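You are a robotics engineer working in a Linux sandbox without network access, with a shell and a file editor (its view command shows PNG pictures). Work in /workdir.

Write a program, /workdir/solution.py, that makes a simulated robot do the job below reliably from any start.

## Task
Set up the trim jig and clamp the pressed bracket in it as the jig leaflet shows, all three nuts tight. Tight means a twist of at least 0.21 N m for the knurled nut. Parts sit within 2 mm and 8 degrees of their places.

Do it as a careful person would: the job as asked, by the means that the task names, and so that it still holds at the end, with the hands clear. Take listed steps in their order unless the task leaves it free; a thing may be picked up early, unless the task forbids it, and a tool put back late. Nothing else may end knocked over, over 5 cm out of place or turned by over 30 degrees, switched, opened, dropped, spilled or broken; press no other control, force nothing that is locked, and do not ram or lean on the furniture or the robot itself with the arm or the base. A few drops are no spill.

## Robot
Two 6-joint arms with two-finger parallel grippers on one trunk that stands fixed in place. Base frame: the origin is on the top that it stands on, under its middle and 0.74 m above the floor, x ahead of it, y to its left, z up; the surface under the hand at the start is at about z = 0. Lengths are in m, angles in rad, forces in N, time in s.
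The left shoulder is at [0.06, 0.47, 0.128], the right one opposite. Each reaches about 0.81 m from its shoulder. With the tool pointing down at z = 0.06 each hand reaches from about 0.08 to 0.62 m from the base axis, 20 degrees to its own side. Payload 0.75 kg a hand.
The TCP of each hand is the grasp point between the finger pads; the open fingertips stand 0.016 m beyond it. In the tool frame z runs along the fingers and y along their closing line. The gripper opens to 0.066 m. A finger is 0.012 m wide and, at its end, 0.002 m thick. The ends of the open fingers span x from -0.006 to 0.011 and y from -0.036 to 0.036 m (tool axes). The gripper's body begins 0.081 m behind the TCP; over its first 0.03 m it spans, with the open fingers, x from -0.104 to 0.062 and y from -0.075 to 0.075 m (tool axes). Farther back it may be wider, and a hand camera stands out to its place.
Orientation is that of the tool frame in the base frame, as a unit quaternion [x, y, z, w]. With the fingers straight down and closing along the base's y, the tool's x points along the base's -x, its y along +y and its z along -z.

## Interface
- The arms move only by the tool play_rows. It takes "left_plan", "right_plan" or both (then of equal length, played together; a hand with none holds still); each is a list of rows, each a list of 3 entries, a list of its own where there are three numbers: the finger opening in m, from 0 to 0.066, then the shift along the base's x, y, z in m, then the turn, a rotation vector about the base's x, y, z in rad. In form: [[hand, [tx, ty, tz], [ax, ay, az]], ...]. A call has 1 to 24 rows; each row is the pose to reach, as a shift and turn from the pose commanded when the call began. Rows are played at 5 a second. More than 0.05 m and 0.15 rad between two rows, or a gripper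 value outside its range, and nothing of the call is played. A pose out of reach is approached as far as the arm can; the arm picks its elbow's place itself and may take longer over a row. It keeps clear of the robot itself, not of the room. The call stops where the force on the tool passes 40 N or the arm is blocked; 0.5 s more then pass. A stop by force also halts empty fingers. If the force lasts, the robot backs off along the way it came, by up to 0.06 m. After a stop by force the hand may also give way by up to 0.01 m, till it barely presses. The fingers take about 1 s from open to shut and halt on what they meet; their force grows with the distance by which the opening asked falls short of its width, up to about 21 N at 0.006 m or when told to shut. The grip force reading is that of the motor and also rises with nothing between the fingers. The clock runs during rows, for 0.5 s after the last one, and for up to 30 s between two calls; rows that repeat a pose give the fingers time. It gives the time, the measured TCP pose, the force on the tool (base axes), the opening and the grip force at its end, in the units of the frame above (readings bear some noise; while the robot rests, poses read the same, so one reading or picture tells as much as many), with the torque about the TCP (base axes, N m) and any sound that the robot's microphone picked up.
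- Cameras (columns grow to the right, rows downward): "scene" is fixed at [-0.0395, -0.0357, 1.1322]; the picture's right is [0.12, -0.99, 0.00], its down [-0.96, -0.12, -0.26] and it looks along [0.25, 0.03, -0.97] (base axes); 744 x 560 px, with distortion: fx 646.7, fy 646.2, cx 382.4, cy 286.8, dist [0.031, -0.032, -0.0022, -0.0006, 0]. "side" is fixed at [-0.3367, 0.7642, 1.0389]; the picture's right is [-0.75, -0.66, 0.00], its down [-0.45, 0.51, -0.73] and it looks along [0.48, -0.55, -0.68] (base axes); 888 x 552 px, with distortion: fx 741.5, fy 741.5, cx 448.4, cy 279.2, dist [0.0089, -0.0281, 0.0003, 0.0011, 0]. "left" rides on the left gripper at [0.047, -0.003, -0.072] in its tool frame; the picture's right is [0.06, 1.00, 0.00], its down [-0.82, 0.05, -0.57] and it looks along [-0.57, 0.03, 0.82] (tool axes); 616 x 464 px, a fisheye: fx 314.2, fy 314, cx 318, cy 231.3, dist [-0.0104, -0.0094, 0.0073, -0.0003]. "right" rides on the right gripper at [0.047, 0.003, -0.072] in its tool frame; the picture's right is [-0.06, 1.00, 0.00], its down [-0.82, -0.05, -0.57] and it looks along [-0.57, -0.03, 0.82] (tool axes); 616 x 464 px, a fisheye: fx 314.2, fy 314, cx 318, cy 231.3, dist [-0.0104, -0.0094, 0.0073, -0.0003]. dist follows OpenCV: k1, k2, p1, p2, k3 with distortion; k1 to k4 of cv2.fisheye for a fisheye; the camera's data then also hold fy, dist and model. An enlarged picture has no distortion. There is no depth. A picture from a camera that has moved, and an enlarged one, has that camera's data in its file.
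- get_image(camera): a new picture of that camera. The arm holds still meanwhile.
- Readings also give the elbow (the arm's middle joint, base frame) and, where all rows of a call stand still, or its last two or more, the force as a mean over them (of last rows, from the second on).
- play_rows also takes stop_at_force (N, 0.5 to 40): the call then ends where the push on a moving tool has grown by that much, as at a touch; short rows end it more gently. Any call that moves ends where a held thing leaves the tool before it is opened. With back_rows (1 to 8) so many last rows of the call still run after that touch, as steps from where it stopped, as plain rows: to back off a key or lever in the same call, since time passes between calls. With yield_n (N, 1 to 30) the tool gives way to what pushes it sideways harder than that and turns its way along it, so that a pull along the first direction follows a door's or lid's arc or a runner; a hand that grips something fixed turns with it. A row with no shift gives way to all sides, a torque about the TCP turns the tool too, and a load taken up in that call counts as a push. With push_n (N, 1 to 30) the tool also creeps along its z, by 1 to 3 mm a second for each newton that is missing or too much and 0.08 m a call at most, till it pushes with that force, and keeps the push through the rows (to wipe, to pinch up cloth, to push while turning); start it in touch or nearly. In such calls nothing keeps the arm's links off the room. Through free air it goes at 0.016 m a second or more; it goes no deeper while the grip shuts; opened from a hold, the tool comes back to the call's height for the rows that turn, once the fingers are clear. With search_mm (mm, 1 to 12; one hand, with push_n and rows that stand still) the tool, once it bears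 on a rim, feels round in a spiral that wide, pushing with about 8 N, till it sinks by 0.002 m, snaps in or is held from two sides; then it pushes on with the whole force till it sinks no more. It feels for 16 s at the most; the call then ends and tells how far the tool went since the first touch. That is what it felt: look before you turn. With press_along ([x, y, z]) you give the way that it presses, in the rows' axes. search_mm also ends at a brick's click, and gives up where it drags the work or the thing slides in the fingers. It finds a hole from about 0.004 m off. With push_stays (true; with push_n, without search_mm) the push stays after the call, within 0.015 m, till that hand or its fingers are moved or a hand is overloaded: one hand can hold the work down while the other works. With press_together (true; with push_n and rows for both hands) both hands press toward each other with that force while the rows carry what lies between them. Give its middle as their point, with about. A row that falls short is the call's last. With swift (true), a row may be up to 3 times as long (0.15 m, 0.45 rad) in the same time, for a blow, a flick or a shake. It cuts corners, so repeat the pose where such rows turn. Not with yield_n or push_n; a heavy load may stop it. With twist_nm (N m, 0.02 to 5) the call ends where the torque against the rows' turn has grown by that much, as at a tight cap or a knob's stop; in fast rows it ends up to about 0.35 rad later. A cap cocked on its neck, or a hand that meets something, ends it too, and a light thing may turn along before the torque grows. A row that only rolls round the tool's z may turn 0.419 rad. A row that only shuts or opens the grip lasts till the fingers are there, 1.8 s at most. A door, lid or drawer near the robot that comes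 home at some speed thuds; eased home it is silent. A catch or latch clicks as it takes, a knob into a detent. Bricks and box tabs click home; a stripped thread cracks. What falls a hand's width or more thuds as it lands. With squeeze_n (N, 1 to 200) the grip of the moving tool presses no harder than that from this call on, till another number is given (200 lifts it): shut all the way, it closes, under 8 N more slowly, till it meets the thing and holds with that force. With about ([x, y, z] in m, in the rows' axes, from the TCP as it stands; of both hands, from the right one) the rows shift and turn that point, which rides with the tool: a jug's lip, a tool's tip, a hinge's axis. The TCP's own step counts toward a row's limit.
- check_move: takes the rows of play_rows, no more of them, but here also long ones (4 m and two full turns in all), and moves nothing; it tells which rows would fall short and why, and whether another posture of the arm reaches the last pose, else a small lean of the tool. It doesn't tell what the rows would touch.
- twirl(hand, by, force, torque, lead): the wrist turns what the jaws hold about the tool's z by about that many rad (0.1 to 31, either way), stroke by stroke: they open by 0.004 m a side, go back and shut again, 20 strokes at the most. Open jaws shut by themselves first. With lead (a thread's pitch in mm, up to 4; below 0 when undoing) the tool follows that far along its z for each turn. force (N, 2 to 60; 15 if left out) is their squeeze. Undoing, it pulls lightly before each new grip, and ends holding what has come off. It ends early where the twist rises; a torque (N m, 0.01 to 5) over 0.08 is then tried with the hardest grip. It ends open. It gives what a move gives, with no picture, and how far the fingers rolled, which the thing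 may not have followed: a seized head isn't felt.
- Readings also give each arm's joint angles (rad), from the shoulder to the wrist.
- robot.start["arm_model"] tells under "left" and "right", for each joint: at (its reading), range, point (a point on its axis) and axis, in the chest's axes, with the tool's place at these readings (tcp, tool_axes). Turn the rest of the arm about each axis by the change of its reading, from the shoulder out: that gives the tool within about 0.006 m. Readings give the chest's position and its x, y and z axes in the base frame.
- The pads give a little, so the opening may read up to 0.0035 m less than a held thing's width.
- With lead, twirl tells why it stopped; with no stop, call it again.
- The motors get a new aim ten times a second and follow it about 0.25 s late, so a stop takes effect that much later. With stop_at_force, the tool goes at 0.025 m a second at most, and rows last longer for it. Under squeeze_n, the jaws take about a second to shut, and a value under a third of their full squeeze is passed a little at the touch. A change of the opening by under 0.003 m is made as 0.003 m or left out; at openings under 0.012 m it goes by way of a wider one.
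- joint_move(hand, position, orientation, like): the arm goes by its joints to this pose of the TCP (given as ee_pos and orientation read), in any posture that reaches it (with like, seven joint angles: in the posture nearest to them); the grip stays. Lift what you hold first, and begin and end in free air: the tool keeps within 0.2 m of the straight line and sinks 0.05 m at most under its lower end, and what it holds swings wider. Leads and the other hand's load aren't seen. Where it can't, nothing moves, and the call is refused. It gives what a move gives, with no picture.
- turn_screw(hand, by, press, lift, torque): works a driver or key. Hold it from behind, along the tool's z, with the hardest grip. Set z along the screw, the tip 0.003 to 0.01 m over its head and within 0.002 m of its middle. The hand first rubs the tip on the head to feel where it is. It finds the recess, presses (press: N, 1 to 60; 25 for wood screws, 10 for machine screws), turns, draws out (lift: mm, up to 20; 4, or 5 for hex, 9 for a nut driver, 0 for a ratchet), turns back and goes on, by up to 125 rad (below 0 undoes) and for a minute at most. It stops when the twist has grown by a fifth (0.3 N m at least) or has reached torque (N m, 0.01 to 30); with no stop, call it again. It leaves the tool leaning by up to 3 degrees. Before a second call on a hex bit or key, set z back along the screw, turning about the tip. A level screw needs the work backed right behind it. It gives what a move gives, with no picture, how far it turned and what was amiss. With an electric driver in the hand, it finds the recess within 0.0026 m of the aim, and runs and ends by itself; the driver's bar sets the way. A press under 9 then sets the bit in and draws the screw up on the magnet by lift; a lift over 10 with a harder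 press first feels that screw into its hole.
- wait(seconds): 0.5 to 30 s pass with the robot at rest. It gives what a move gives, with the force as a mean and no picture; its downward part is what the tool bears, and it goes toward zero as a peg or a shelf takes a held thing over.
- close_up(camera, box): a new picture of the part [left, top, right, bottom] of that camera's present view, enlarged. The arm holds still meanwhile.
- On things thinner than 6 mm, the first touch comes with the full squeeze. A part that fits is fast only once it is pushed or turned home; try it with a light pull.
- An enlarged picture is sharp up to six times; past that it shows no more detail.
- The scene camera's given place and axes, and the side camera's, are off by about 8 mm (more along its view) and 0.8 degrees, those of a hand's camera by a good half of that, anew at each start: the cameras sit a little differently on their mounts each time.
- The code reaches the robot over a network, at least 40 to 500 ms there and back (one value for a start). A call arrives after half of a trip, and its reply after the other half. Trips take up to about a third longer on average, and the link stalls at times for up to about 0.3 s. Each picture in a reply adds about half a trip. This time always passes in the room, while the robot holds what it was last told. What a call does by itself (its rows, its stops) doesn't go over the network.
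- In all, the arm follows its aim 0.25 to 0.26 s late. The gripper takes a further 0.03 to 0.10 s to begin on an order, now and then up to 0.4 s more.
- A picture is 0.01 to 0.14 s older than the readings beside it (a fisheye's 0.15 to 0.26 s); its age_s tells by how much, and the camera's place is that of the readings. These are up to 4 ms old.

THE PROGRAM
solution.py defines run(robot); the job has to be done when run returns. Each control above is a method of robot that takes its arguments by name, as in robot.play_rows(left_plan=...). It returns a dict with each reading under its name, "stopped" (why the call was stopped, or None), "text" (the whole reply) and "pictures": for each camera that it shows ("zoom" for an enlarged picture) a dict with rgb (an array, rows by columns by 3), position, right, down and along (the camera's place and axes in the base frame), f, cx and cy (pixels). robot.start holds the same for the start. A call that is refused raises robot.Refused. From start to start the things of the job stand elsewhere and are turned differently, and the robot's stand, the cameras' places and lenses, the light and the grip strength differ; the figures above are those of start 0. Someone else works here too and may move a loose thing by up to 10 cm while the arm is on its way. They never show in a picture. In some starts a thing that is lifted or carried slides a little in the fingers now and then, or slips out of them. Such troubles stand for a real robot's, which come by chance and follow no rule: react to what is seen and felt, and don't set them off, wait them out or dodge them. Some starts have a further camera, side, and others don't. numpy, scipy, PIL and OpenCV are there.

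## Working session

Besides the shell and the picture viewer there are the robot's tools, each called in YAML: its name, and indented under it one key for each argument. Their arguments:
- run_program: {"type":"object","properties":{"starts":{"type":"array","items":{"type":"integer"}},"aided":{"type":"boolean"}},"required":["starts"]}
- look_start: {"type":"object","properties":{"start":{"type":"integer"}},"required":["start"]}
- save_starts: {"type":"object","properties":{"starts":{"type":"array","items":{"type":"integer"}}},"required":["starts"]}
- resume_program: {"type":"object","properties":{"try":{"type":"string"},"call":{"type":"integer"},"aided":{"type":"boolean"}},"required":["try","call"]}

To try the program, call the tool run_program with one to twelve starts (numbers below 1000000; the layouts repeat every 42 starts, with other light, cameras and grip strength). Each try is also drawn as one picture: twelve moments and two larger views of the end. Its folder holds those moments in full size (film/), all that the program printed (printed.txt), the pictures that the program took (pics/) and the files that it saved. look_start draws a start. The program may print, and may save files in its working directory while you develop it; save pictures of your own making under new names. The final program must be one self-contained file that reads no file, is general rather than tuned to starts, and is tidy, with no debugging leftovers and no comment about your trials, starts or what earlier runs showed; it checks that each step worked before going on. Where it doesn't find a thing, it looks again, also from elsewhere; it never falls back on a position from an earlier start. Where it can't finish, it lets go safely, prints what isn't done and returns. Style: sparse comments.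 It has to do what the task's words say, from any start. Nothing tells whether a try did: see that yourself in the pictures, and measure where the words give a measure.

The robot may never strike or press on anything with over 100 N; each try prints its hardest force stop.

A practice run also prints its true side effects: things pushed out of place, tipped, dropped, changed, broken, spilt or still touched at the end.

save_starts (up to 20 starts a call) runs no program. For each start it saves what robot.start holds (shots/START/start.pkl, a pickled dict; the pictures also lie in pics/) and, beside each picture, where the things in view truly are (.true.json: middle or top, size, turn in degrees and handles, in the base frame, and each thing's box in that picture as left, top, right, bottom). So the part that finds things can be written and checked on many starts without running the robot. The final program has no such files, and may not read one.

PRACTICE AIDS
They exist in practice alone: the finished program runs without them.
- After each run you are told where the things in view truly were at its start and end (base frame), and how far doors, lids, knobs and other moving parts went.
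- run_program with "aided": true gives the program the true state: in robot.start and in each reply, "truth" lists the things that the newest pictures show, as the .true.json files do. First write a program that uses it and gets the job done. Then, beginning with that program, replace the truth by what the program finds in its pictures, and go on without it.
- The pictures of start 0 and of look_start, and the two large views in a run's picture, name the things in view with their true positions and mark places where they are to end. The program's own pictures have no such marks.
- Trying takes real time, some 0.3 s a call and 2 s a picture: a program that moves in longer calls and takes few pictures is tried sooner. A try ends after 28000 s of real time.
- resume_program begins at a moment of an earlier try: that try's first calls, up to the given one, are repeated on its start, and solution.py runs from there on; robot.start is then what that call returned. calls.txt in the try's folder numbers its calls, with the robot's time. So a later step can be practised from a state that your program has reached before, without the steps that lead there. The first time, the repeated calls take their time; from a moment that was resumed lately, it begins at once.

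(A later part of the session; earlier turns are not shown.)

```bash
cd /workdir && cat src/40_world.py src/42_kinds.py src/50_plan.py
```

```text
# ---------------------------------------------------------------- the room, and moving in it

FAR = 0.025


def shell(low, high, step):
    """Points on the faces of a box."""
    grid = np.stack(np.meshgrid(*(np.linspace(a, b, int(np.ceil((b - a) / step)) + 1) for a, b in zip(low, high))), -1)
    grid = grid.reshape(-1, len(low))
    return grid[(np.isclose(grid, low) | np.isclose(grid, high)).any(1)]


def finger_points():
    points = []
    for z in np.array([16, 13, 10, 6, 1, -5, -12, -20, -29, -39, -50, -62, -74]) * MM:
        x0, x1, y0, y1 = (np.interp(z, FINGER[:, 0], column) for column in FINGER.T[1:])
        step = 3.5 * MM + (16 * MM - z) / 9
        points.append(np.c_[(ring := shell((x0, y0), (x1, y1), step)), np.full(len(ring), z)])
    return np.vstack(points)


FINGER_POINTS = finger_points()
BODY_POINTS = np.vstack([shell((-36, -75, -108), (36, 75, -78), 15), shell((-110, -26, -138), (-36, 26, -93), 15),
                         shell((36, -18, -95), (63, 18, -71), 13)]) * MM


def hand_points(opening):
    """Points on the hand in the tool frame, and the room that each needs beyond what a fingertip needs."""
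    finger = FINGER_POINTS + Y * opening / 2
    points = np.vstack([finger, finger * (1, -1, 1), BODY_POINTS])
    return points, np.clip(-0.07 * points[:, 2], 0, 6 * MM)


class Part:
    def __init__(self, kind, T):
        self.kind, self.T, self.seat, self.tight = kind, T, None, False

    @property
    def middle(self):
        return apply(self.T, self.kind.shape.middle)


class World:
    """What is known to stand where."""

    def __init__(self, arms):
        self.robot_body = [(MAST, pose())] + [(SHOULDER, pose(arm.base * (1, 1, 0))) for arm in arms]
        self.fixtures = {PLATE: np.eye(4)}
        self.parts = []
        self.right_wall, self.far_wall = -0.60, 0.72

    @property
    def plate(self):
        return self.fixtures[PLATE]

    def loose(self, kind=None):
        return [part for part in self.parts if part.seat is None and kind in (None, part.kind)]

    def missing(self, kind):
        return len(kind.seats) - sum(part.kind is kind for part in self.parts)

    def free_seats(self, kind):
        taken = [part.seat for part in self.parts if part.kind is kind]
        return {i: self.plate @ T for i, T in enumerate(kind.seats) if i not in taken}

    def note_seat(self, part):
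        """Notes in which seat the part sits, if in any. A nut counts as seated once it is on its stud."""
        kind, part.seat = part.kind, None
        marks = kind.shape.box * (0, 0, 1) if kind.round else kind.skin
        for i, seat in self.free_seats(kind).items():
            for T in seat @ kind.symmetries[::24 if kind.round else 1]:
                off = apply(part.T, marks) - apply(T, marks)
                rise = off[:, 2] - (np.clip(off[0, 2], 0, kind.short) if kind is NUTS else 0)
                if np.linalg.norm(off[:, :2], axis=1).max() < 2.8 * MM and np.abs(rise - 0.4 * MM).max() < 2 * MM:
                    part.seat, part.T = i, shifted(seat, (off[0, 2] - rise[0]) * Z)
                    return

    def without(self, part):
        world = copy(self)
        world.parts = [other for other in self.parts if other is not part]
        return world

    def things(self, *without):
        return (self.robot_body + list(self.fixtures.items())
                + [(part.kind.shape, part.T) for part in self.parts if part not in without])

    def gaps(self, P, *without):
        """Distance from each point to the nearest thing, cut off at FAR."""
        gap = np.minimum(P[..., 2], FAR)
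        low, high = (f(P.reshape(-1, 3), 0) for f in (np.min, np.max))
        for shape, T in self.things(*without):
            middle, half = apply(T, shape.middle), np.abs(T[:3, :3]) @ (shape.box[1] - shape.middle) + FAR
            if (middle + half < low).any() or (middle - half > high).any():
                continue
            near = P[..., 2] < middle[2] + half[2]
            for k in (0, 1):
                near &= np.abs(P[..., k] - middle[k]) < half[k]
            if near.any():
                gap[near] = np.minimum(gap[near], shape.distance(apply(inv(T), P[near]), FAR))
        return gap

    def room(self, arm, q, opening, *without, load=None):
        """The least clearance of the arm, and of points that it carries, at each set of joint angles."""
        _, fore, tool = arm.links(np.atleast_2d(q))
        points, need = hand_points(opening)
        if load is not None:
            points, need = np.vstack([points, load]), np.r_[need, np.zeros(len(load))]
        P = points @ np.swapaxes(tool[:, :3, :3], 1, 2) + tool[:, None, :3, 3]
        gap = self.gaps(P, *without)
        gap = np.minimum(gap, np.minimum(P[..., 1] - self.right_wall, self.far_wall - P[..., 0]))
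        gap = np.minimum(gap, SHOULDER_GUARD.distance(P - arm.base * (1, 1, 0), FAR))
        gap = np.where(gap < FAR, gap - need, FAR).min(1)
        links = np.concatenate([T[:, None, :3, 3] + T[:, None, :3, 2] * along[:, None] for T, along in
                                ((tool, np.linspace(-0.13, -0.22, 5)), (fore, np.linspace(0.1, 0.3, 8)))], 1)
        ball = np.vstack([np.eye(3), -np.eye(3)]) * 0.03
        wide = self.gaps(links[:, :, None] + ball, *without).min((1, 2))
        return np.minimum(gap, np.where(wide < FAR, wide - 0.012, FAR))


def resampled(path, arm):
    """Joint angles along a path of waypoints, close enough together to check for collisions."""
    out = []
    for a, b in zip(path, path[1:]):
        sweep = np.abs(b - a) @ np.array([0.55, 0.55, 0.45, 0.25, 0.25, 0.12])
        out.append(np.linspace(a, b, int(sweep / 0.015) + 2))
    return np.vstack(out)


def raised(arm, q, rise):
    """Joint angles with the hand higher up, and drawn in where the reach asks for it."""
    T = arm.fk(q)
    inward = unit((arm.base - T[:3, 3]) * (1, 1, 0))
    options, margin = arm.ik(shifted(T, rise * Z + np.linspace(0, rise, 6)[:, None] * inward))
    return options[(margin > 0).argmax()] if (margin > 0).any() else None


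def route(world, arm, start, goal, opening, *without, load=None):
    """Waypoints from start to goal with the most room, or None."""
    ends = world.room(arm, np.array([start, goal]), opening, *without, load=load)
    high = lambda q: np.r_[q[0], arm.ik(pose(arm.base * (1, 1, 0) + (0.27, 0, 0.26), DOWN))[0][1:5], q[5]]
    best = (-np.inf, None)
    for level, home in ((0, 0), (0.11, 0), (0.14, 0), (0.18, 0), (0.23, 0), (0.18, 1), (0.23, 1)):
        a, b = (raised(arm, q, max(level - arm.fk(q)[2, 3], 0)) if level else q for q in (start, goal))
        if a is None or b is None:
            continue
        path = [start, a] + [high(a), high(b)] * home + [b, goal]
        points = resampled(path, arm)
        tcp = arm.fk(points)[:, :3, 3]
        wanted = np.minimum(0.018, np.minimum(*(end + 0.25 * np.linalg.norm(tcp - tcp[i], axis=1) - 3 * MM
                                                for end, i in zip(ends, (0, -1)))))
        room = world.room(arm, points, opening, *without, load=load)
        spare = (room - wanted).min()
        if spare > best[0] and room.min() > min(ends.min(), 4 * MM) - 2 * MM:
            best = spare, [q for q, before in zip(path[1:], path) if np.abs(q - before).max() > 1e-3] or [goal]
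        if best[0] >= 0:
            break
    return best[1]


def view_poses(arm, point, distance, steepness, headings):
    """Tool poses from which the camera sees the point, clear of the fingers, from these directions."""
    R = spin(2, headings) @ spin(1, steepness + 0.38 - np.pi / 2) @ DOWN
    sight = spin(2, headings) @ np.array([np.cos(steepness), 0, -np.sin(steepness)])
    return pose(point - distance * sight - R @ arm.mount[:3, 3], R)
# ---------------------------------------------------------------- the kinds of parts

class Hold:
    """A way to hold a part: the pads' point (tool x, z) lies on the part's point; all in mm and degrees."""

    def __init__(self, point, pad, pitch, width, cost=0.0, frame=np.eye(3), final=True):
        R = frame @ spin(1, -np.radians(pitch)) @ DOWN
        self.G = pose((np.array(point) - R @ (pad[0], 0, pad[1])) * MM, R)
        self.width, self.cost, self.final = width * MM, cost, final

    def at(self, G):
        hold = copy(self)
        hold.G = G
        return hold


PITCHES = (0, 15, -15, 28, -28, 40, -40, 50, -50, 62, -62, 76, -76, 90, -90, 110, -110, 130, -130)
ENDWISE = spin(0, np.pi / 2)


def peg_holds(width, length, heights):
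    holds = [Hold((0, 0, height), pad, pitch, width, cost + extra, final=abs(pitch) < 65)
             for height, cost in heights for pad, extra in (((3.5, 7), 0), ((4.5, 10.5), 0.08)) for pitch in PITCHES]
    holds += [Hold((0, 0, 6), (4.5, 12.5), pitch, 11.8, 0.9, final=False) for pitch in (90, -90, 70, -70, 110, -110)]
    if length < 50:
        holds.append(Hold((0, 0, length / 2), (4, 9), 0, length, 0.8, ENDWISE, False))
    return holds


def bar_holds(points, pad, width, frame):
    return [Hold(point, pad, pitch, width, cost + abs(pitch) / 150, frame @ spin(2, yaw))
            for point, cost in points for yaw in (0, np.pi) for pitch in PITCHES[:7]]


class Kind:
    """A kind of part. Its seats are given in the plate's frame. It slides into them over the depth, and is let go
    short of them by so much (all in mm)."""

    def __init__(self, name, shape, colour, mass, seats, depth, holds, flips=False, short=0):
        self.name, self.shape, self.colour, self.mass = name, shape, colour, mass
        self.seats = [at(*seat[:3]) @ flat(0, 0, np.radians(seat[3]) if seat[3:] else 0) for seat in seats]
        self.depth, self.short, self.holds = depth * MM, short * MM, holds
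        self.round = isinstance(shape.solids[0][0], Turned)
        self.symmetries = pose(R=spin(2, np.arange(24 if self.round else 1) * np.pi / 12))
        if flips:
            over = pose(shape.middle * (0, 0, 2), spin(0, np.pi))
            self.symmetries = np.concatenate([self.symmetries, over @ self.symmetries])
        step = max(shape.radius / 25, 0.8 * MM)
        grid = np.stack(np.meshgrid(*(np.arange(a + step / 2, b, step) for a, b in shape.box.T)), -1).reshape(-1, 3)
        self.body = grid[shape.distance(grid) < 0]
        self.centre = self.body.mean(0) * ((0, 0, 1) if self.round else 1)
        lines = shape.edges(X)[:, :3]
        if self.round:
            lines = np.vstack([lines @ spin(2, a) for a in np.arange(4) * np.pi / 4])
        self.skin = lines[np.unique(np.floor(lines / (4 * MM)), axis=0, return_index=True)[1]]


RESTS = Kind('rest button', REST, 'black', 0.07, [(32, 0, 6), (-32, 96, 6), (-32, -96, 6)], 12,
             peg_holds(22, 32, [(24.5, 0), (28, 0.2), (20, 0.1)]))
PINS = Kind('locating pin', PIN, 'brass', 0.08, [(32, 96, 6), (32, -96, 6)], 12,
            peg_holds(22, 46, [(24.5, 0), (28, 0.2), (20, 0.1)]))
HEELS = Kind('heel post', HEEL, 'blue', 0.07, [(96, 0, 6), (-96, 96, 6), (-96, -96, 6)], 12,
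             peg_holds(22, 40, [(26, 0), (30, 0.2), (20, 0.1)]))
GUIDES = Kind('guide post', GUIDE, 'red', 0.06, [(0, 128, 6), (0, -128, 6)], 12,
              peg_holds(20.7, 72, [(38, 0), (50, 0.1), (26, 0.1)]))
BRACKETS = Kind('bracket', BRACKET, 'grey', 0.25, [(0, 0, 38)], 14,
                bar_holds([((0, 0, 18), 0), ((0, 20, 18), 0.5), ((0, -20, 18), 0.5)], (3.5, 7), 40, spin(2, np.pi / 2)))
STRAPS = Kind('strap', STRAP, 'grey', 0.06, [(x, y, 41, 180 * (x > 0)) for x, y in STUDS], 25.7,
              bar_holds([((-5, 0, 5), 0), ((-20, 0, 5), 0.3), ((10, 0, 5), 0.3)], (4.5, 12.5), 24, np.eye(3)), True)
WASHERS = Kind('washer', WASHER, 'grey', 0.01, [(x, y, 51) for x, y in STUDS], 15.7,
               [Hold((0, 0, 2), (4.5, z), pitch, 24, cost + abs(pitch) / 150)
                for z, cost in ((11, 0), (14.7, 0.4)) for pitch in PITCHES[:7]], True, short=3)
NUTS = Kind('nut', NUT, 'brass', 0.04, [(x, y, 55) for x, y in STUDS], 11.7,
            [Hold((0, 0, 11.5), pad, pitch, 27.5, cost, final=abs(pitch) < 65)
             for pad, cost in (((3.5, 7), 0), ((4.5, 11), 0.08)) for pitch in PITCHES]
            + [Hold((0, 0, 8.5), (4, 9), 0, 17, 0.8, ENDWISE, False)], short=7.4)
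PEGS = [RESTS, PINS, HEELS, GUIDES]
ORDER = PEGS + [BRACKETS, STRAPS, WASHERS, NUTS]
# ---------------------------------------------------------------- planning how a part gets to its seat

LIFT = 0.045
GAPES = (15 * MM, 7 * MM)


class Place:
    """A pose for a part. One on a fixture is reached by sliding down over the depth."""

    def __init__(self, T, cost=0.0, fixture=None, depth=0.0, seat=None):
        self.T, self.cost, self.fixture, self.depth, self.seat = T, cost, fixture, depth, seat


class Stance:
    """How an arm holds a part at a place."""

    def __init__(self, arm, hold, place, symmetry, opening):
        self.arm, self.hold, self.place, self.symmetry, self.opening = arm, hold, place, symmetry, opening
        self.tool = place.T @ symmetry @ hold.G


def way_in(T):
    """The direction from which open fingers come to pose(s) T: as nearly from above as they can."""
    return unit(Z - T[..., 2:3, 1] * T[..., :3, 1])


def reach_costs(arm, T):
    """The cost of working at tool poses T, as far as the arm alone goes."""
    margin = np.minimum(arm.ik(T)[1], arm.ik(shifted(T, LIFT * way_in(T)))[1] + 0.03)
    tilt = np.arccos(np.clip(-T[..., 2, 2], -1, 1))
    cost = 0.3 * tilt ** 2 + 0.5 * ramp(margin, 0.25, 0) ** 2 + np.abs(T[..., 2, 1])
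    return np.where((margin > 0) & (tilt < 1.15) & (np.abs(T[..., 2, 1]) < 0.6), cost, np.inf)


def room_costs(world, arm, T, width, *without):
    """The cost of the narrowness at tool poses T and above them, and the best opening for each."""
    poses = shifted(T[:, None], np.array([0, 0.3, 1])[:, None] * LIFT * way_in(T)[:, None])
    q = arm.ik(poses)[0].reshape(-1, 6)
    costs, openings = np.full(len(T), np.inf), np.zeros(len(T))
    shut = world.room(arm, q[::3], width, *without)
    for gape, extra in zip(GAPES, (0, 0.25)):
        if costs.min() > extra + 0.1:
            opening = min(width + gape, OPEN)
            room = np.minimum(shut, world.room(arm, q, opening, *without).reshape(len(T), -1).min(1))
            cost = np.where(room > 0.6 * MM, extra + 0.8 * ramp(room, 0.009, 0) ** 2, np.inf)
            openings[cost < costs], costs = opening, np.minimum(cost, costs)
    return costs, openings


def is_free(world, part, T, margin):
    """Whether the other loose parts leave room for the part at pose T and above it."""
    P = apply(T, part.kind.skin) + np.arange(0.003, LIFT, 0.007)[:, None, None] * Z
    return all(other.kind.shape.distance(apply(inv(other.T), P)).min() > margin for other in world.parts
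               if other is not part and other.seat is None and np.linalg.norm(other.middle - T[:3, 3]) < 0.25)


def seats_for(world, kind):
    """The places at which parts of this kind are still to be let go."""
    return [Place(shifted(T, kind.short * Z), 0, PLATE, kind.depth - kind.short, i) for i, T in world.free_seats(kind).items()]


def table_spots(world, part, count):
    """Free spots on the table: spread out, roomy and near the middle."""
    P = level_grid((0.13, -0.4), (0.52, 0.45), 0.0, 0.01).reshape(-1, 3)
    reach = np.linalg.norm((part.kind.skin - part.kind.centre)[:, :2], axis=1).max()
    around = np.vstack([circle(0, 0, 12, r / MM, 12)[:, :3] for r in np.linspace(0.01, reach + 0.028, 4)])
    room = world.gaps(P[:, None] + around, part).min(1)
    worth = np.where(room > 3 * MM, room * 10 - np.abs(P[:, 1] - 0.01), -np.inf)
    spots = []
    while len(spots) < count and worth.max() > -np.inf:
        spots.append(P[worth.argmax()])
        worth[np.linalg.norm(P - spots[-1], axis=1) < 0.06 + 0.025 * len(spots)] = -np.inf
    return spots


def stopovers(world, part):
    """Places where the part can be set down and taken anew."""
    kind, places = part.kind, []
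    if kind in PEGS:
        wanted = [tuple(np.round(T[:2, 3] / MM)) for peg in PEGS for T in peg.seats]
        holes = [(PLATE, at(*xy, 6), 0.3) for xy in HOLES if xy not in wanted]
        holes += [(RACK, at(*xy, 7), 0.1) for xy in RACK_HOLES if RACK in world.fixtures]
        places += [Place(world.fixtures[fixture] @ T, cost, fixture, kind.depth) for fixture, T, cost in holes]
    for p in table_spots(world, part, 6):
        for yaw in np.arange(8) * np.pi / 4:
            if kind not in PEGS and (yaw == 0 or not kind.round):
                places.append(Place(flat(*p[:2], yaw), 0.1))
            if kind in PEGS or kind is NUTS:
                R = spin(2, yaw) @ spin(1, np.pi / 2)
                places.append(Place(pose(p + kind.shape.box[1, 0] * Z - R @ kind.centre, R), 0.6))
    return [place for place in places if is_free(world, part, place.T, 4 * MM)]


def plan(world, arms, part, goals, stops=(), held=None, shunned=()):
    """The cheapest transfers, as pairs of stances, that bring a part to one of the goals, and their cost.

    held is the arm and hold where the part is in a hand already. Collisions are checked only where it matters."""
    kind = part.kind
    goals = [goal for goal in goals if is_free(world, part, goal.T, 1.5 * MM)]
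    if not goals or not (held or is_free(world, part, part.T, -1.5 * MM)):
        return np.inf, None
    places = [Place(part.T), *stops, *goals]
    holds = ([held[1]] if held else []) + kind.holds
    grips = [(arm, hold) for arm in arms for hold in holds]
    tools = np.array([place.T for place in places])[:, None, None] @ kind.symmetries @ np.array([h.G for h in holds])[:, None]
    costs = np.concatenate([reach_costs(arm, tools) for arm in arms], 1)
    for i, place in enumerate(places):
        if place.seat is not None:
            costs[i, [not hold.final for _, hold in grips]] = np.inf
    for arm, T in shunned:
        alike = np.abs(tools - T).max((-2, -1)) < 0.3
        alike &= np.linalg.norm(tools[..., :3, 3] - T[:3, 3], axis=-1) < 0.012
        costs[:, arms.index(arm) * len(holds):][:, :len(holds)] += 0.7 * alike
    checked = {}
    if held:
        costs[0] = np.inf
        costs[0, grips.index(held), 0], checked[0, grips.index(held)] = 0, np.zeros(len(kind.symmetries))
    fixed = np.array([hold.cost + 1 for _, hold in grips])
    extra = np.array([place.cost for place in places])
    while True:
        least = costs.min(2)
        ways = least[:, None] + least[None] + fixed
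        step = ways.min(2) + extra
        step[len(places) - len(goals):] = step[:, 0] = np.inf
        total, paths = step[0], [[0, i] for i in range(len(places))]
        for _ in range(3 * bool(stops)):
            via = (total[:, None] + step).argmin(0)
            longer = total[via] + step[via, np.arange(len(places))]
            paths = [paths[v] + [i] if longer[i] < total[i] else paths[i] for i, v in enumerate(via)]
            total = np.minimum(total, longer)
        goal = len(places) - len(goals) + total[-len(goals):].argmin()
        if total[goal] == np.inf:
            return np.inf, None
        used = [(i, ways[a, b].argmin()) for a, b in zip(paths[goal], paths[goal][1:]) for i in (a, b)]
        unchecked = [key for key in used if key not in checked]
        if not unchecked:
            break
        for i, g in unchecked[:1] + [key for key in unchecked[1:] if key[0] == goal]:
            (arm, hold), possible = grips[g], np.isfinite(costs[i, g])
            checked[i, g] = np.zeros(len(possible))
            narrow, checked[i, g][possible] = room_costs(world, arm, tools[i, g % len(holds), possible], hold.width, part)
            costs[i, g, possible] += narrow
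    stances = [Stance(*grips[g], places[i], kind.symmetries[k := costs[i, g].argmin()], checked[i, g][k]) for i, g in used]
    return total[goal], list(zip(stances[::2], stances[1::2]))
```

```bash
cd /workdir && cat src/70_handle.py src/80_job.py
```

```text
# ---------------------------------------------------------------- picking, placing and screwing

SEEN = 0.42
PITCH = 1.25 * MM
ROLL = 2.85
TIGHT, TIGHT_AIM = 0.25, 0.34
NUT_HOLD = Hold((0, 0, 11.5), (0, 6.5), 0, 27.5)


def above(T):
    return shifted(T, LIFT * way_in(T))


class Handler(Cell):
    """Takes parts, sets them down and turns the nuts."""

    def relocate(self, arm, part, lean=None):
        """Measures the part's pose anew from where the hand is."""
        kind, upright = part.kind, abs(part.T[2, 2])
        lean = lean or (0.004 if min(upright, 1 - upright) < 1e-3 else 0.08)
        view = self.zoom(arm, apply(part.T, kind.skin))
        T, found_edges = fit(kind.shape, part.T, [view], [2 * MM, 2 * MM, 1.2 * MM, lean, lean, 0.05], self.world.things(part))
        note('relocate', view, kind.shape, T, found_edges, (apply(T, kind.centre) - apply(part.T, kind.centre)) / MM, np.degrees(angle(T[:3, 2], part.T[:3, 2])))
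        if found_edges < SEEN:
            raise Lost(part, part.middle)
        part.T = T

    def grasp(self, arm, target, width):
        """Comes down on a part from above and shuts the fingers on it."""
        opening = arm.opening
        stopped = arm.follow(arm.line(shifted(target, 1.5 * MM * way_in(target))), rest=2)
        note('landed', arm.miss(target, (0, 0, 0)) / MM, str(stopped))
        if not stopped and np.linalg.norm(arm.miss(target, (0, 0, 0))[:3]) < 8 * MM:
            arm.settle(target, across=1.4 * MM, along=1.4 * MM, lean=0.03, tries=4)
        if np.linalg.norm(arm.miss(target, (0, 0, 0))[:3]) > 4 * MM:
            raise Trouble('the hand does not get to the part')
        arm.grip(0.0)
        note('gripped', arm.miss(target, (0, 0, 0)) / MM, arm.width / MM)
        if not arm.holds(width):
            arm.grip(opening)
            raise Trouble('the fingers missed the part')

    def pick(self, part, stance):
        """Lifts a part, and returns the hold that the hand has got."""
        arm, hold = stance.arm, stance.hold
        part.T = part.T @ stance.symmetry
        self.travel(arm, arm.ik(above(stance.tool))[0], stance.opening)
        self.relocate(arm, part)
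        target = part.T @ hold.G
        self.grasp(arm, target, hold.width)
        off = inv(target) @ arm.tool
        arm.load = part.kind.mass
        arm.follow(arm.line(above(target)))
        return hold.at(hold.G @ twist(np.r_[off[:3, 3] * (1, 0, 1), turn_of(off[:3, :3]) * Y]))

    def measure_hold(self, view, kind, hold):
        """The hold as the picture shows it; the part may have slid or swung between the pads."""
        pad = pose((3.5 * MM, 0, 7 * MM))
        slips = sorted(product((0, -1, 1), repeat=3), key=lambda slip: np.abs(slip).sum())
        best = (0.0, None)
        for x, z, swing in slips:
            guess = view.tool @ pad @ twist(np.array([7 * MM * x, 0, 5 * MM * z, 0, 0.3 * swing, 0])) @ inv(hold.G @ pad)
            T, found_edges = fit(kind.shape, guess, [view], [2 * MM, 0.4 * MM, 1.5 * MM, 0.015, 0.1, 0.015], axes=view.tool[:3, :3])
            best = max(best, (found_edges, T), key=lambda b: b[0])
            if best[0] > 0.55:
                break
        G = inv(best[1]) @ view.tool
        note('held', view, kind.shape, best[1], best[0], (apply(inv(G), kind.centre) - apply(inv(hold.G), kind.centre)) / MM, np.degrees(turn_of((inv(G) @ hold.G)[:3, :3])))
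        return hold.at(G) if best[0] > 0.3 else hold

    def put(self, part, hold, stance):
        """Tries to bring a held part to its place. Returns whether it is there, and the hold as it now is."""
        arm, place, kind = stance.arm, stance.place, part.kind
        self.travel(arm, arm.ik(shifted(stance.tool, LIFT * Z))[0], held=part, load=apply(inv(hold.G), kind.skin))
        around = place.T[:3, 3] + circle(0, 0, 12, 40, 8)[:, :3]
        view = self.zoom(arm, np.vstack([apply(arm.tool @ inv(hold.G), kind.skin), around]))
        hold = self.measure_hold(view, kind, hold)
        target = place.T @ stance.symmetry @ hold.G
        if np.abs(target - stance.tool)[:3].max(0) @ (0, 0, 1, 20) > 0.25:
            return False, hold
        if place.fixture:
            known = self.world.fixtures[place.fixture]
            others = [thing for thing in self.world.things(part) if thing[0] is not place.fixture]
            seen, found_edges = fit(place.fixture, known, [view], [1.2 * MM, 1.2 * MM, 0.7 * MM, 0.002, 0.002, 0.002],
                                    others + [(kind.shape, view.tool @ inv(hold.G))])
            note('fixture', view, place.fixture, seen, found_edges, ((seen @ inv(known) @ place.T)[:3, 3] - place.T[:3, 3]) / MM)
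            if found_edges > SEEN:
                target = seen @ inv(known) @ target
        tip = inv(hold.G)[:3, 3]
        if place.depth and not self.enter(arm, shifted(target, place.depth * Z), tip, kind):
            return False, hold
        if not place.depth:
            arm.follow(arm.line(shifted(target, 3 * MM * Z)))
        arm.follow(arm.line(target), push=None if kind is WASHERS and place.depth else -2.5 * Z)
        note('pushed', arm.miss(target, tip) / MM)
        return not place.depth or arm.miss(target, tip)[2] > -2.5 * MM, hold

    def enter(self, arm, entry, tip, kind):
        """Finds a hole with the held part's tip, or a stud or pins with its holes."""
        slant = arm.jacobian(arm.ik(entry)[0], apply(entry, tip))[:3, 1]
        poised = shifted(entry, 4.2 * MM * slant / slant[2] - 1.2 * MM * Z)
        stopped = arm.follow(arm.line(shifted(poised, MM * Z)), rest=2)
        for _ in range(3):
            if stopped or arm.width < 3 * MM:
                break
            arm.settle(poised, tip, across=1.3 * MM, along=2 * MM, lean=min(0.03, 1.6 * MM / kind.shape.radius), tries=5)
            note('settled', arm.miss(poised, tip) / MM)
            if np.linalg.norm(arm.miss(poised, tip)[:3]) > 5 * MM:
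                break
            stopped = arm.dip(1.5 * MM - arm.miss(entry, tip)[2], tip, 5.0)
            note('entered', arm.miss(entry, tip) / MM)
            if arm.miss(entry, tip)[2] > 2.8 * MM:
                return True
        return False

    def let_go(self, part, stance):
        """Opens the hand, withdraws it and looks where the part has come to rest."""
        arm, place, kind = stance.arm, stance.place, part.kind
        arm.load = 0.0
        arm.grip(stance.opening)
        fall = kind.short if kind is WASHERS and place.seat is not None else 0
        part.T = shifted(place.T @ stance.symmetry, -fall * Z)
        if arm.follow(arm.line(above(arm.tool)), rest=4):
            raise Lost(part, part.middle)
        self.relocate(arm, part, lean=0.04)
        self.world.note_seat(part)
        if part.seat is None:
            part.T = levelled(kind, part.T, self.world.without(part))

    def screw(self, nut):
        """Runs a nut down its stud, stroke by stroke, and tightens it."""
        seat = self.world.plate @ NUTS.seats[nut.seat]
        gape = NUT_HOLD.width + 0.013

        def joints(arm, p, roll):
            facing = flat(*p[:2], np.arctan2(*(p - arm.base)[1::-1]), p[2])
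            q, margin = arm.ik(facing @ NUT_HOLD.G)
            return np.r_[q[:5], roll], margin

        arm = max(self.arms, key=lambda arm: min(joints(arm, seat[:3, 3] + LIFT * Z, 0)[1], 0.3) + 0.05 * (arm is self.busy))
        self.travel(arm, joints(arm, nut.T[:3, 3] + LIFT * Z, -ROLL)[0], gape)
        self.relocate(arm, nut, lean=0.04)
        p, idle = nut.T[:3, 3].copy(), [0.05]
        self.grasp(arm, arm.fk(joints(arm, p, -ROLL)[0]), NUT_HOLD.width)
        if p[2] > seat[2, 3] + 0.6 * NUTS.short:
            arm.dip(0.0, (0, 0, 0), 4.0)
        stopped = p[2] < seat[2, 3] + 1.5 * MM
        for _ in range(12):
            if stopped and self.tighten(arm, np.median(idle)):
                nut.tight = True
                break
            start = arm.q[5]
            stopped = arm.roll(ROLL, twist_nm=0.12)
            note('stroke', arm.q[5], arm.torque[2], arm.miss(arm.fk(joints(arm, p, arm.q[5])[0]), (0, 0, 0)) / MM, str(stopped))
            idle += [] if stopped else [arm.torque[2]]
            p[2] = max(p[2] - (arm.q[5] - start) * PITCH / (2 * np.pi), seat[2, 3])
            arm.grip(gape)
            arm.roll(-ROLL)
            arm.settle(arm.fk(joints(arm, p, -ROLL)[0]), across=1.2 * MM, along=2 * MM, lean=0.035, tries=4)
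            arm.grip(0.0)
            if not arm.holds(NUT_HOLD.width):
                break
        arm.grip(gape)
        arm.follow(arm.line(above(arm.tool)), rest=4)
        nut.T = pose(p)
        self.relocate(arm, nut, lean=0.04)
        nut.tight = nut.tight and nut.T[2, 3] < seat[2, 3] + 2 * MM
        self.world.note_seat(nut)

    @staticmethod
    def tighten(arm, idle):
        """Turns the held nut on in small steps. Returns whether it resists as a tight one does."""
        start, twists = arm.q[5], [0.0]
        for step in np.arange(0.06, 0.9, 0.08):
            arm.roll(start + step)
            twists.append(arm.torque[2] - idle)
            if min(twists[-2:]) > TIGHT_AIM or (step > 0.4 and max(twists) < 0.08):
                break
        note('tighten', np.array(twists))
        return sorted(twists)[-2] > TIGHT
# ---------------------------------------------------------------- the job

SURE, LIKELY, DOUBTFUL = 1.18, 1.08, 0.85


class Job(Handler):
    def __init__(self, robot):
        super().__init__(robot)
        self.shunned = []

    def take_in(self, found, close=False):
        """Adds finds to the world. Doubtful ones are first looked at from nearby."""
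        world = self.world
        for merit, kind, T in found:
            part = Part(kind, T)
            known = any(other.kind.shape.distance(apply(inv(other.T), [part.middle]))[0] < MM for other in world.parts)
            if known or merit < DOUBTFUL or not world.missing(kind):
                continue
            note('find', kind.name, merit, part.middle / MM, np.degrees(angle(T[:3, 2], Z)))
            if merit > (LIKELY if close else SURE):
                world.note_seat(part)
                world.parts.append(part)
            elif not close:
                self.search_near(kind, part.middle, 0.03 + kind.shape.radius, close=True)

    def search_near(self, kind, p, reach, close=False):
        views = self.look_around(p, 0.2 if kind is not BRACKETS else 0.25)
        self.take_in(find_parts([kind], views, self.world, p[:2] - reach, p[:2] + reach), close)

    def search(self, kind, p=None):
        """Looks for the missing parts of a kind: near p, then all over the table, then over the jig."""
        world = self.world
        if p is not None:
            self.search_near(kind, np.r_[p[:2], 0.02], 0.13 + kind.shape.radius)
        for height in (0.2, 0.15):
            if world.missing(kind):
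                views = [view for arm in self.arms for view in self.survey(arm, height)]
                self.take_in(find_parts([kind], views + self.look_around(world.plate[:3, 3], 0.25), world))

    def plan_for(self, part, goals, held=None):
        """A direct transfer if there is a good one, else the best way over other places."""
        direct = plan(self.world, self.arms, part, goals, (), held, self.shunned)
        if direct[0] < 2.3:
            return direct
        return plan(self.world, self.arms, part, goals, stopovers(self.world, part), held, self.shunned)

    def transfer(self, part, goals, first, stance):
        """Picks a part and sets it down as planned, or as is then best if it has shifted in the hand."""
        arm = first.arm
        note('--', part.kind.name, desc(first), desc(stance))
        self.shunned.append((arm, first.tool))
        hold = self.pick(part, first)
        self.shunned.pop()
        for attempt in range(9):
            there = False
            try:
                if arm.width > 3 * MM:
                    there, hold = self.put(part, hold, stance)
            except Trouble as trouble:
                print('Setting the %s down: %s.' % (part.kind.name, trouble))
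                self.shunned.append((arm, stance.tool))
            if arm.width < 3 * MM:
                raise Lost(part, arm.tool[:3, 3])
            if there:
                return self.let_go(part, stance)
            self.regain(arm)
            if attempt >= 1:
                self.shunned.append((arm, stance.tool))
            aside = [place for place in stopovers(self.world, part) if not place.fixture] + [Place(part.T, 2.0)]
            transfers = attempt < 5 and self.plan_for(part, goals, (arm, hold))[1]
            transfers = transfers or plan(self.world, self.arms, part, aside, (), (arm, hold), self.shunned)[1]
            stance = transfers[0][1] if transfers else stance
            note('replanned', desc(stance))
        raise Trouble('the %s cannot be set down' % part.kind.name)

    def move_aside(self, part):
        """Takes a part that is in the way to a free place. Returns whether there was a way to."""
        goals = [place for place in stopovers(self.world, part)
                 if place.fixture is not PLATE and np.linalg.norm(place.T[:3, 3] - part.middle) > 0.06]
        transfers = plan(self.world, self.arms, part, goals, (), None, self.shunned)[1]
        if transfers:
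            self.transfer(part, goals, *transfers[0])
        return bool(transfers)

    def advance(self, kind):
        """One move toward having all parts of this kind in their seats."""
        world = self.world
        parts, goals = world.loose(kind), seats_for(world, kind)
        if kind is BRACKETS:
            for part in world.loose():
                over = (np.abs(apply(inv(world.plate), part.middle)[:2]) < PLATE.box[1, :2]).all()
                if over and part.kind is not kind and self.move_aside(part):
                    return
        plans = [(*plan(world, self.arms, part, goals, (), None, self.shunned), part) for part in parts]
        if min(cost for cost, _, _ in plans) > 2.3:
            plans = [(*self.plan_for(part, goals), part) for part in parts]
        _, transfers, part = min(plans, key=lambda p: p[0])
        if transfers:
            return self.transfer(part, goals, *transfers[0])
        crowded = np.array([goal.T[:3, 3] for goal in goals] + [part.middle for part in parts])
        distances = {other: np.sort(np.linalg.norm(crowded - other.middle, axis=1))[int(other in parts)] for other in world.loose()}
        for other in sorted(distances, key=distances.get):
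            if distances[other] < 0.1 + kind.shape.radius and self.move_aside(other):
                return
        raise Lost(part, part.middle)

    def install(self, kind):
        """Seats all parts of a kind, recovering from mishaps on the way."""
        world = self.world
        for _ in range(8 + 6 * len(kind.seats)):
            slack = [part for part in world.parts if part.kind is NUTS and part.seat is not None and not part.tight]
            try:
                if kind is NUTS and slack:
                    self.screw(slack[0])
                elif not world.free_seats(kind):
                    return
                elif world.loose(kind):
                    self.advance(kind)
                else:
                    self.search(kind)
                    if not world.loose(kind) and world.free_seats(kind):
                        break
            except (Trouble, self.robot.Refused) as trouble:
                print('Recovering: %s.' % trouble)
                note('TROUBLE', str(trouble), self.busy.reply['stopped'] or '')
                self.recover(trouble)
        raise Trouble('not every %s could be put in its place' % kind.name)

    def free_hand(self):
        """Lets go of whatever the working hand has, from low down, and lifts the hand clear."""
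        arm = self.busy
        if arm.opening == 0 and arm.width > 3 * MM and arm.load:
            with suppress(Trouble):
                arm.follow(arm.line(shifted(arm.tool, (0.01 - arm.tool[2, 3]) * Z)), stop_at_force=8)
        arm.load = 0.0
        if arm.opening == 0:
            arm.grip(min(arm.width + 0.014, OPEN))
        self.regain(arm)

    def recover(self, trouble):
        self.free_hand()
        if isinstance(trouble, Lost):
            self.world.parts.remove(trouble.part)
            with suppress(Trouble):
                self.search(trouble.part.kind, trouble.p)

    def do(self):
        world = self.world
        views = self.calibrate()
        find_fixtures(views, world)
        self.take_in(find_parts([BRACKETS], views, world, high=(TABLE_HIGH[0], world.plate[1, 3] - 0.15)))
        self.take_in(find_parts(PEGS + [NUTS], views, world))
        for kind in ORDER:
            if world.missing(kind):
                self.search(kind)
        for kind in ORDER:
            self.install(kind)

    def leave(self):
        if self.busy:
            if self.busy.opening == 0 or self.busy.lost:
                self.free_hand()
            self.travel(self.busy, self.home(self.busy))

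    def undone(self):
        tasks = ['%d x %s to be seated' % (n, kind.name) for kind in ORDER if (n := len(self.world.free_seats(kind)))]
        slack = len(NUTS.seats) - sum(part.tight for part in self.world.parts)
        return tasks + ['%d x nut to be tightened' % slack] * bool(slack)


def run(robot):
    job = Job(robot)
    try:
        job.do()
    except (Trouble, robot.Refused) as trouble:
        print('Stopping: %s.' % trouble)
    with suppress(Trouble, robot.Refused):
        job.leave()
    undone = job.undone()
    print('Not done: %s.' % ', '.join(undone) if undone else 'The bracket is clamped and all three nuts are tight.')
```

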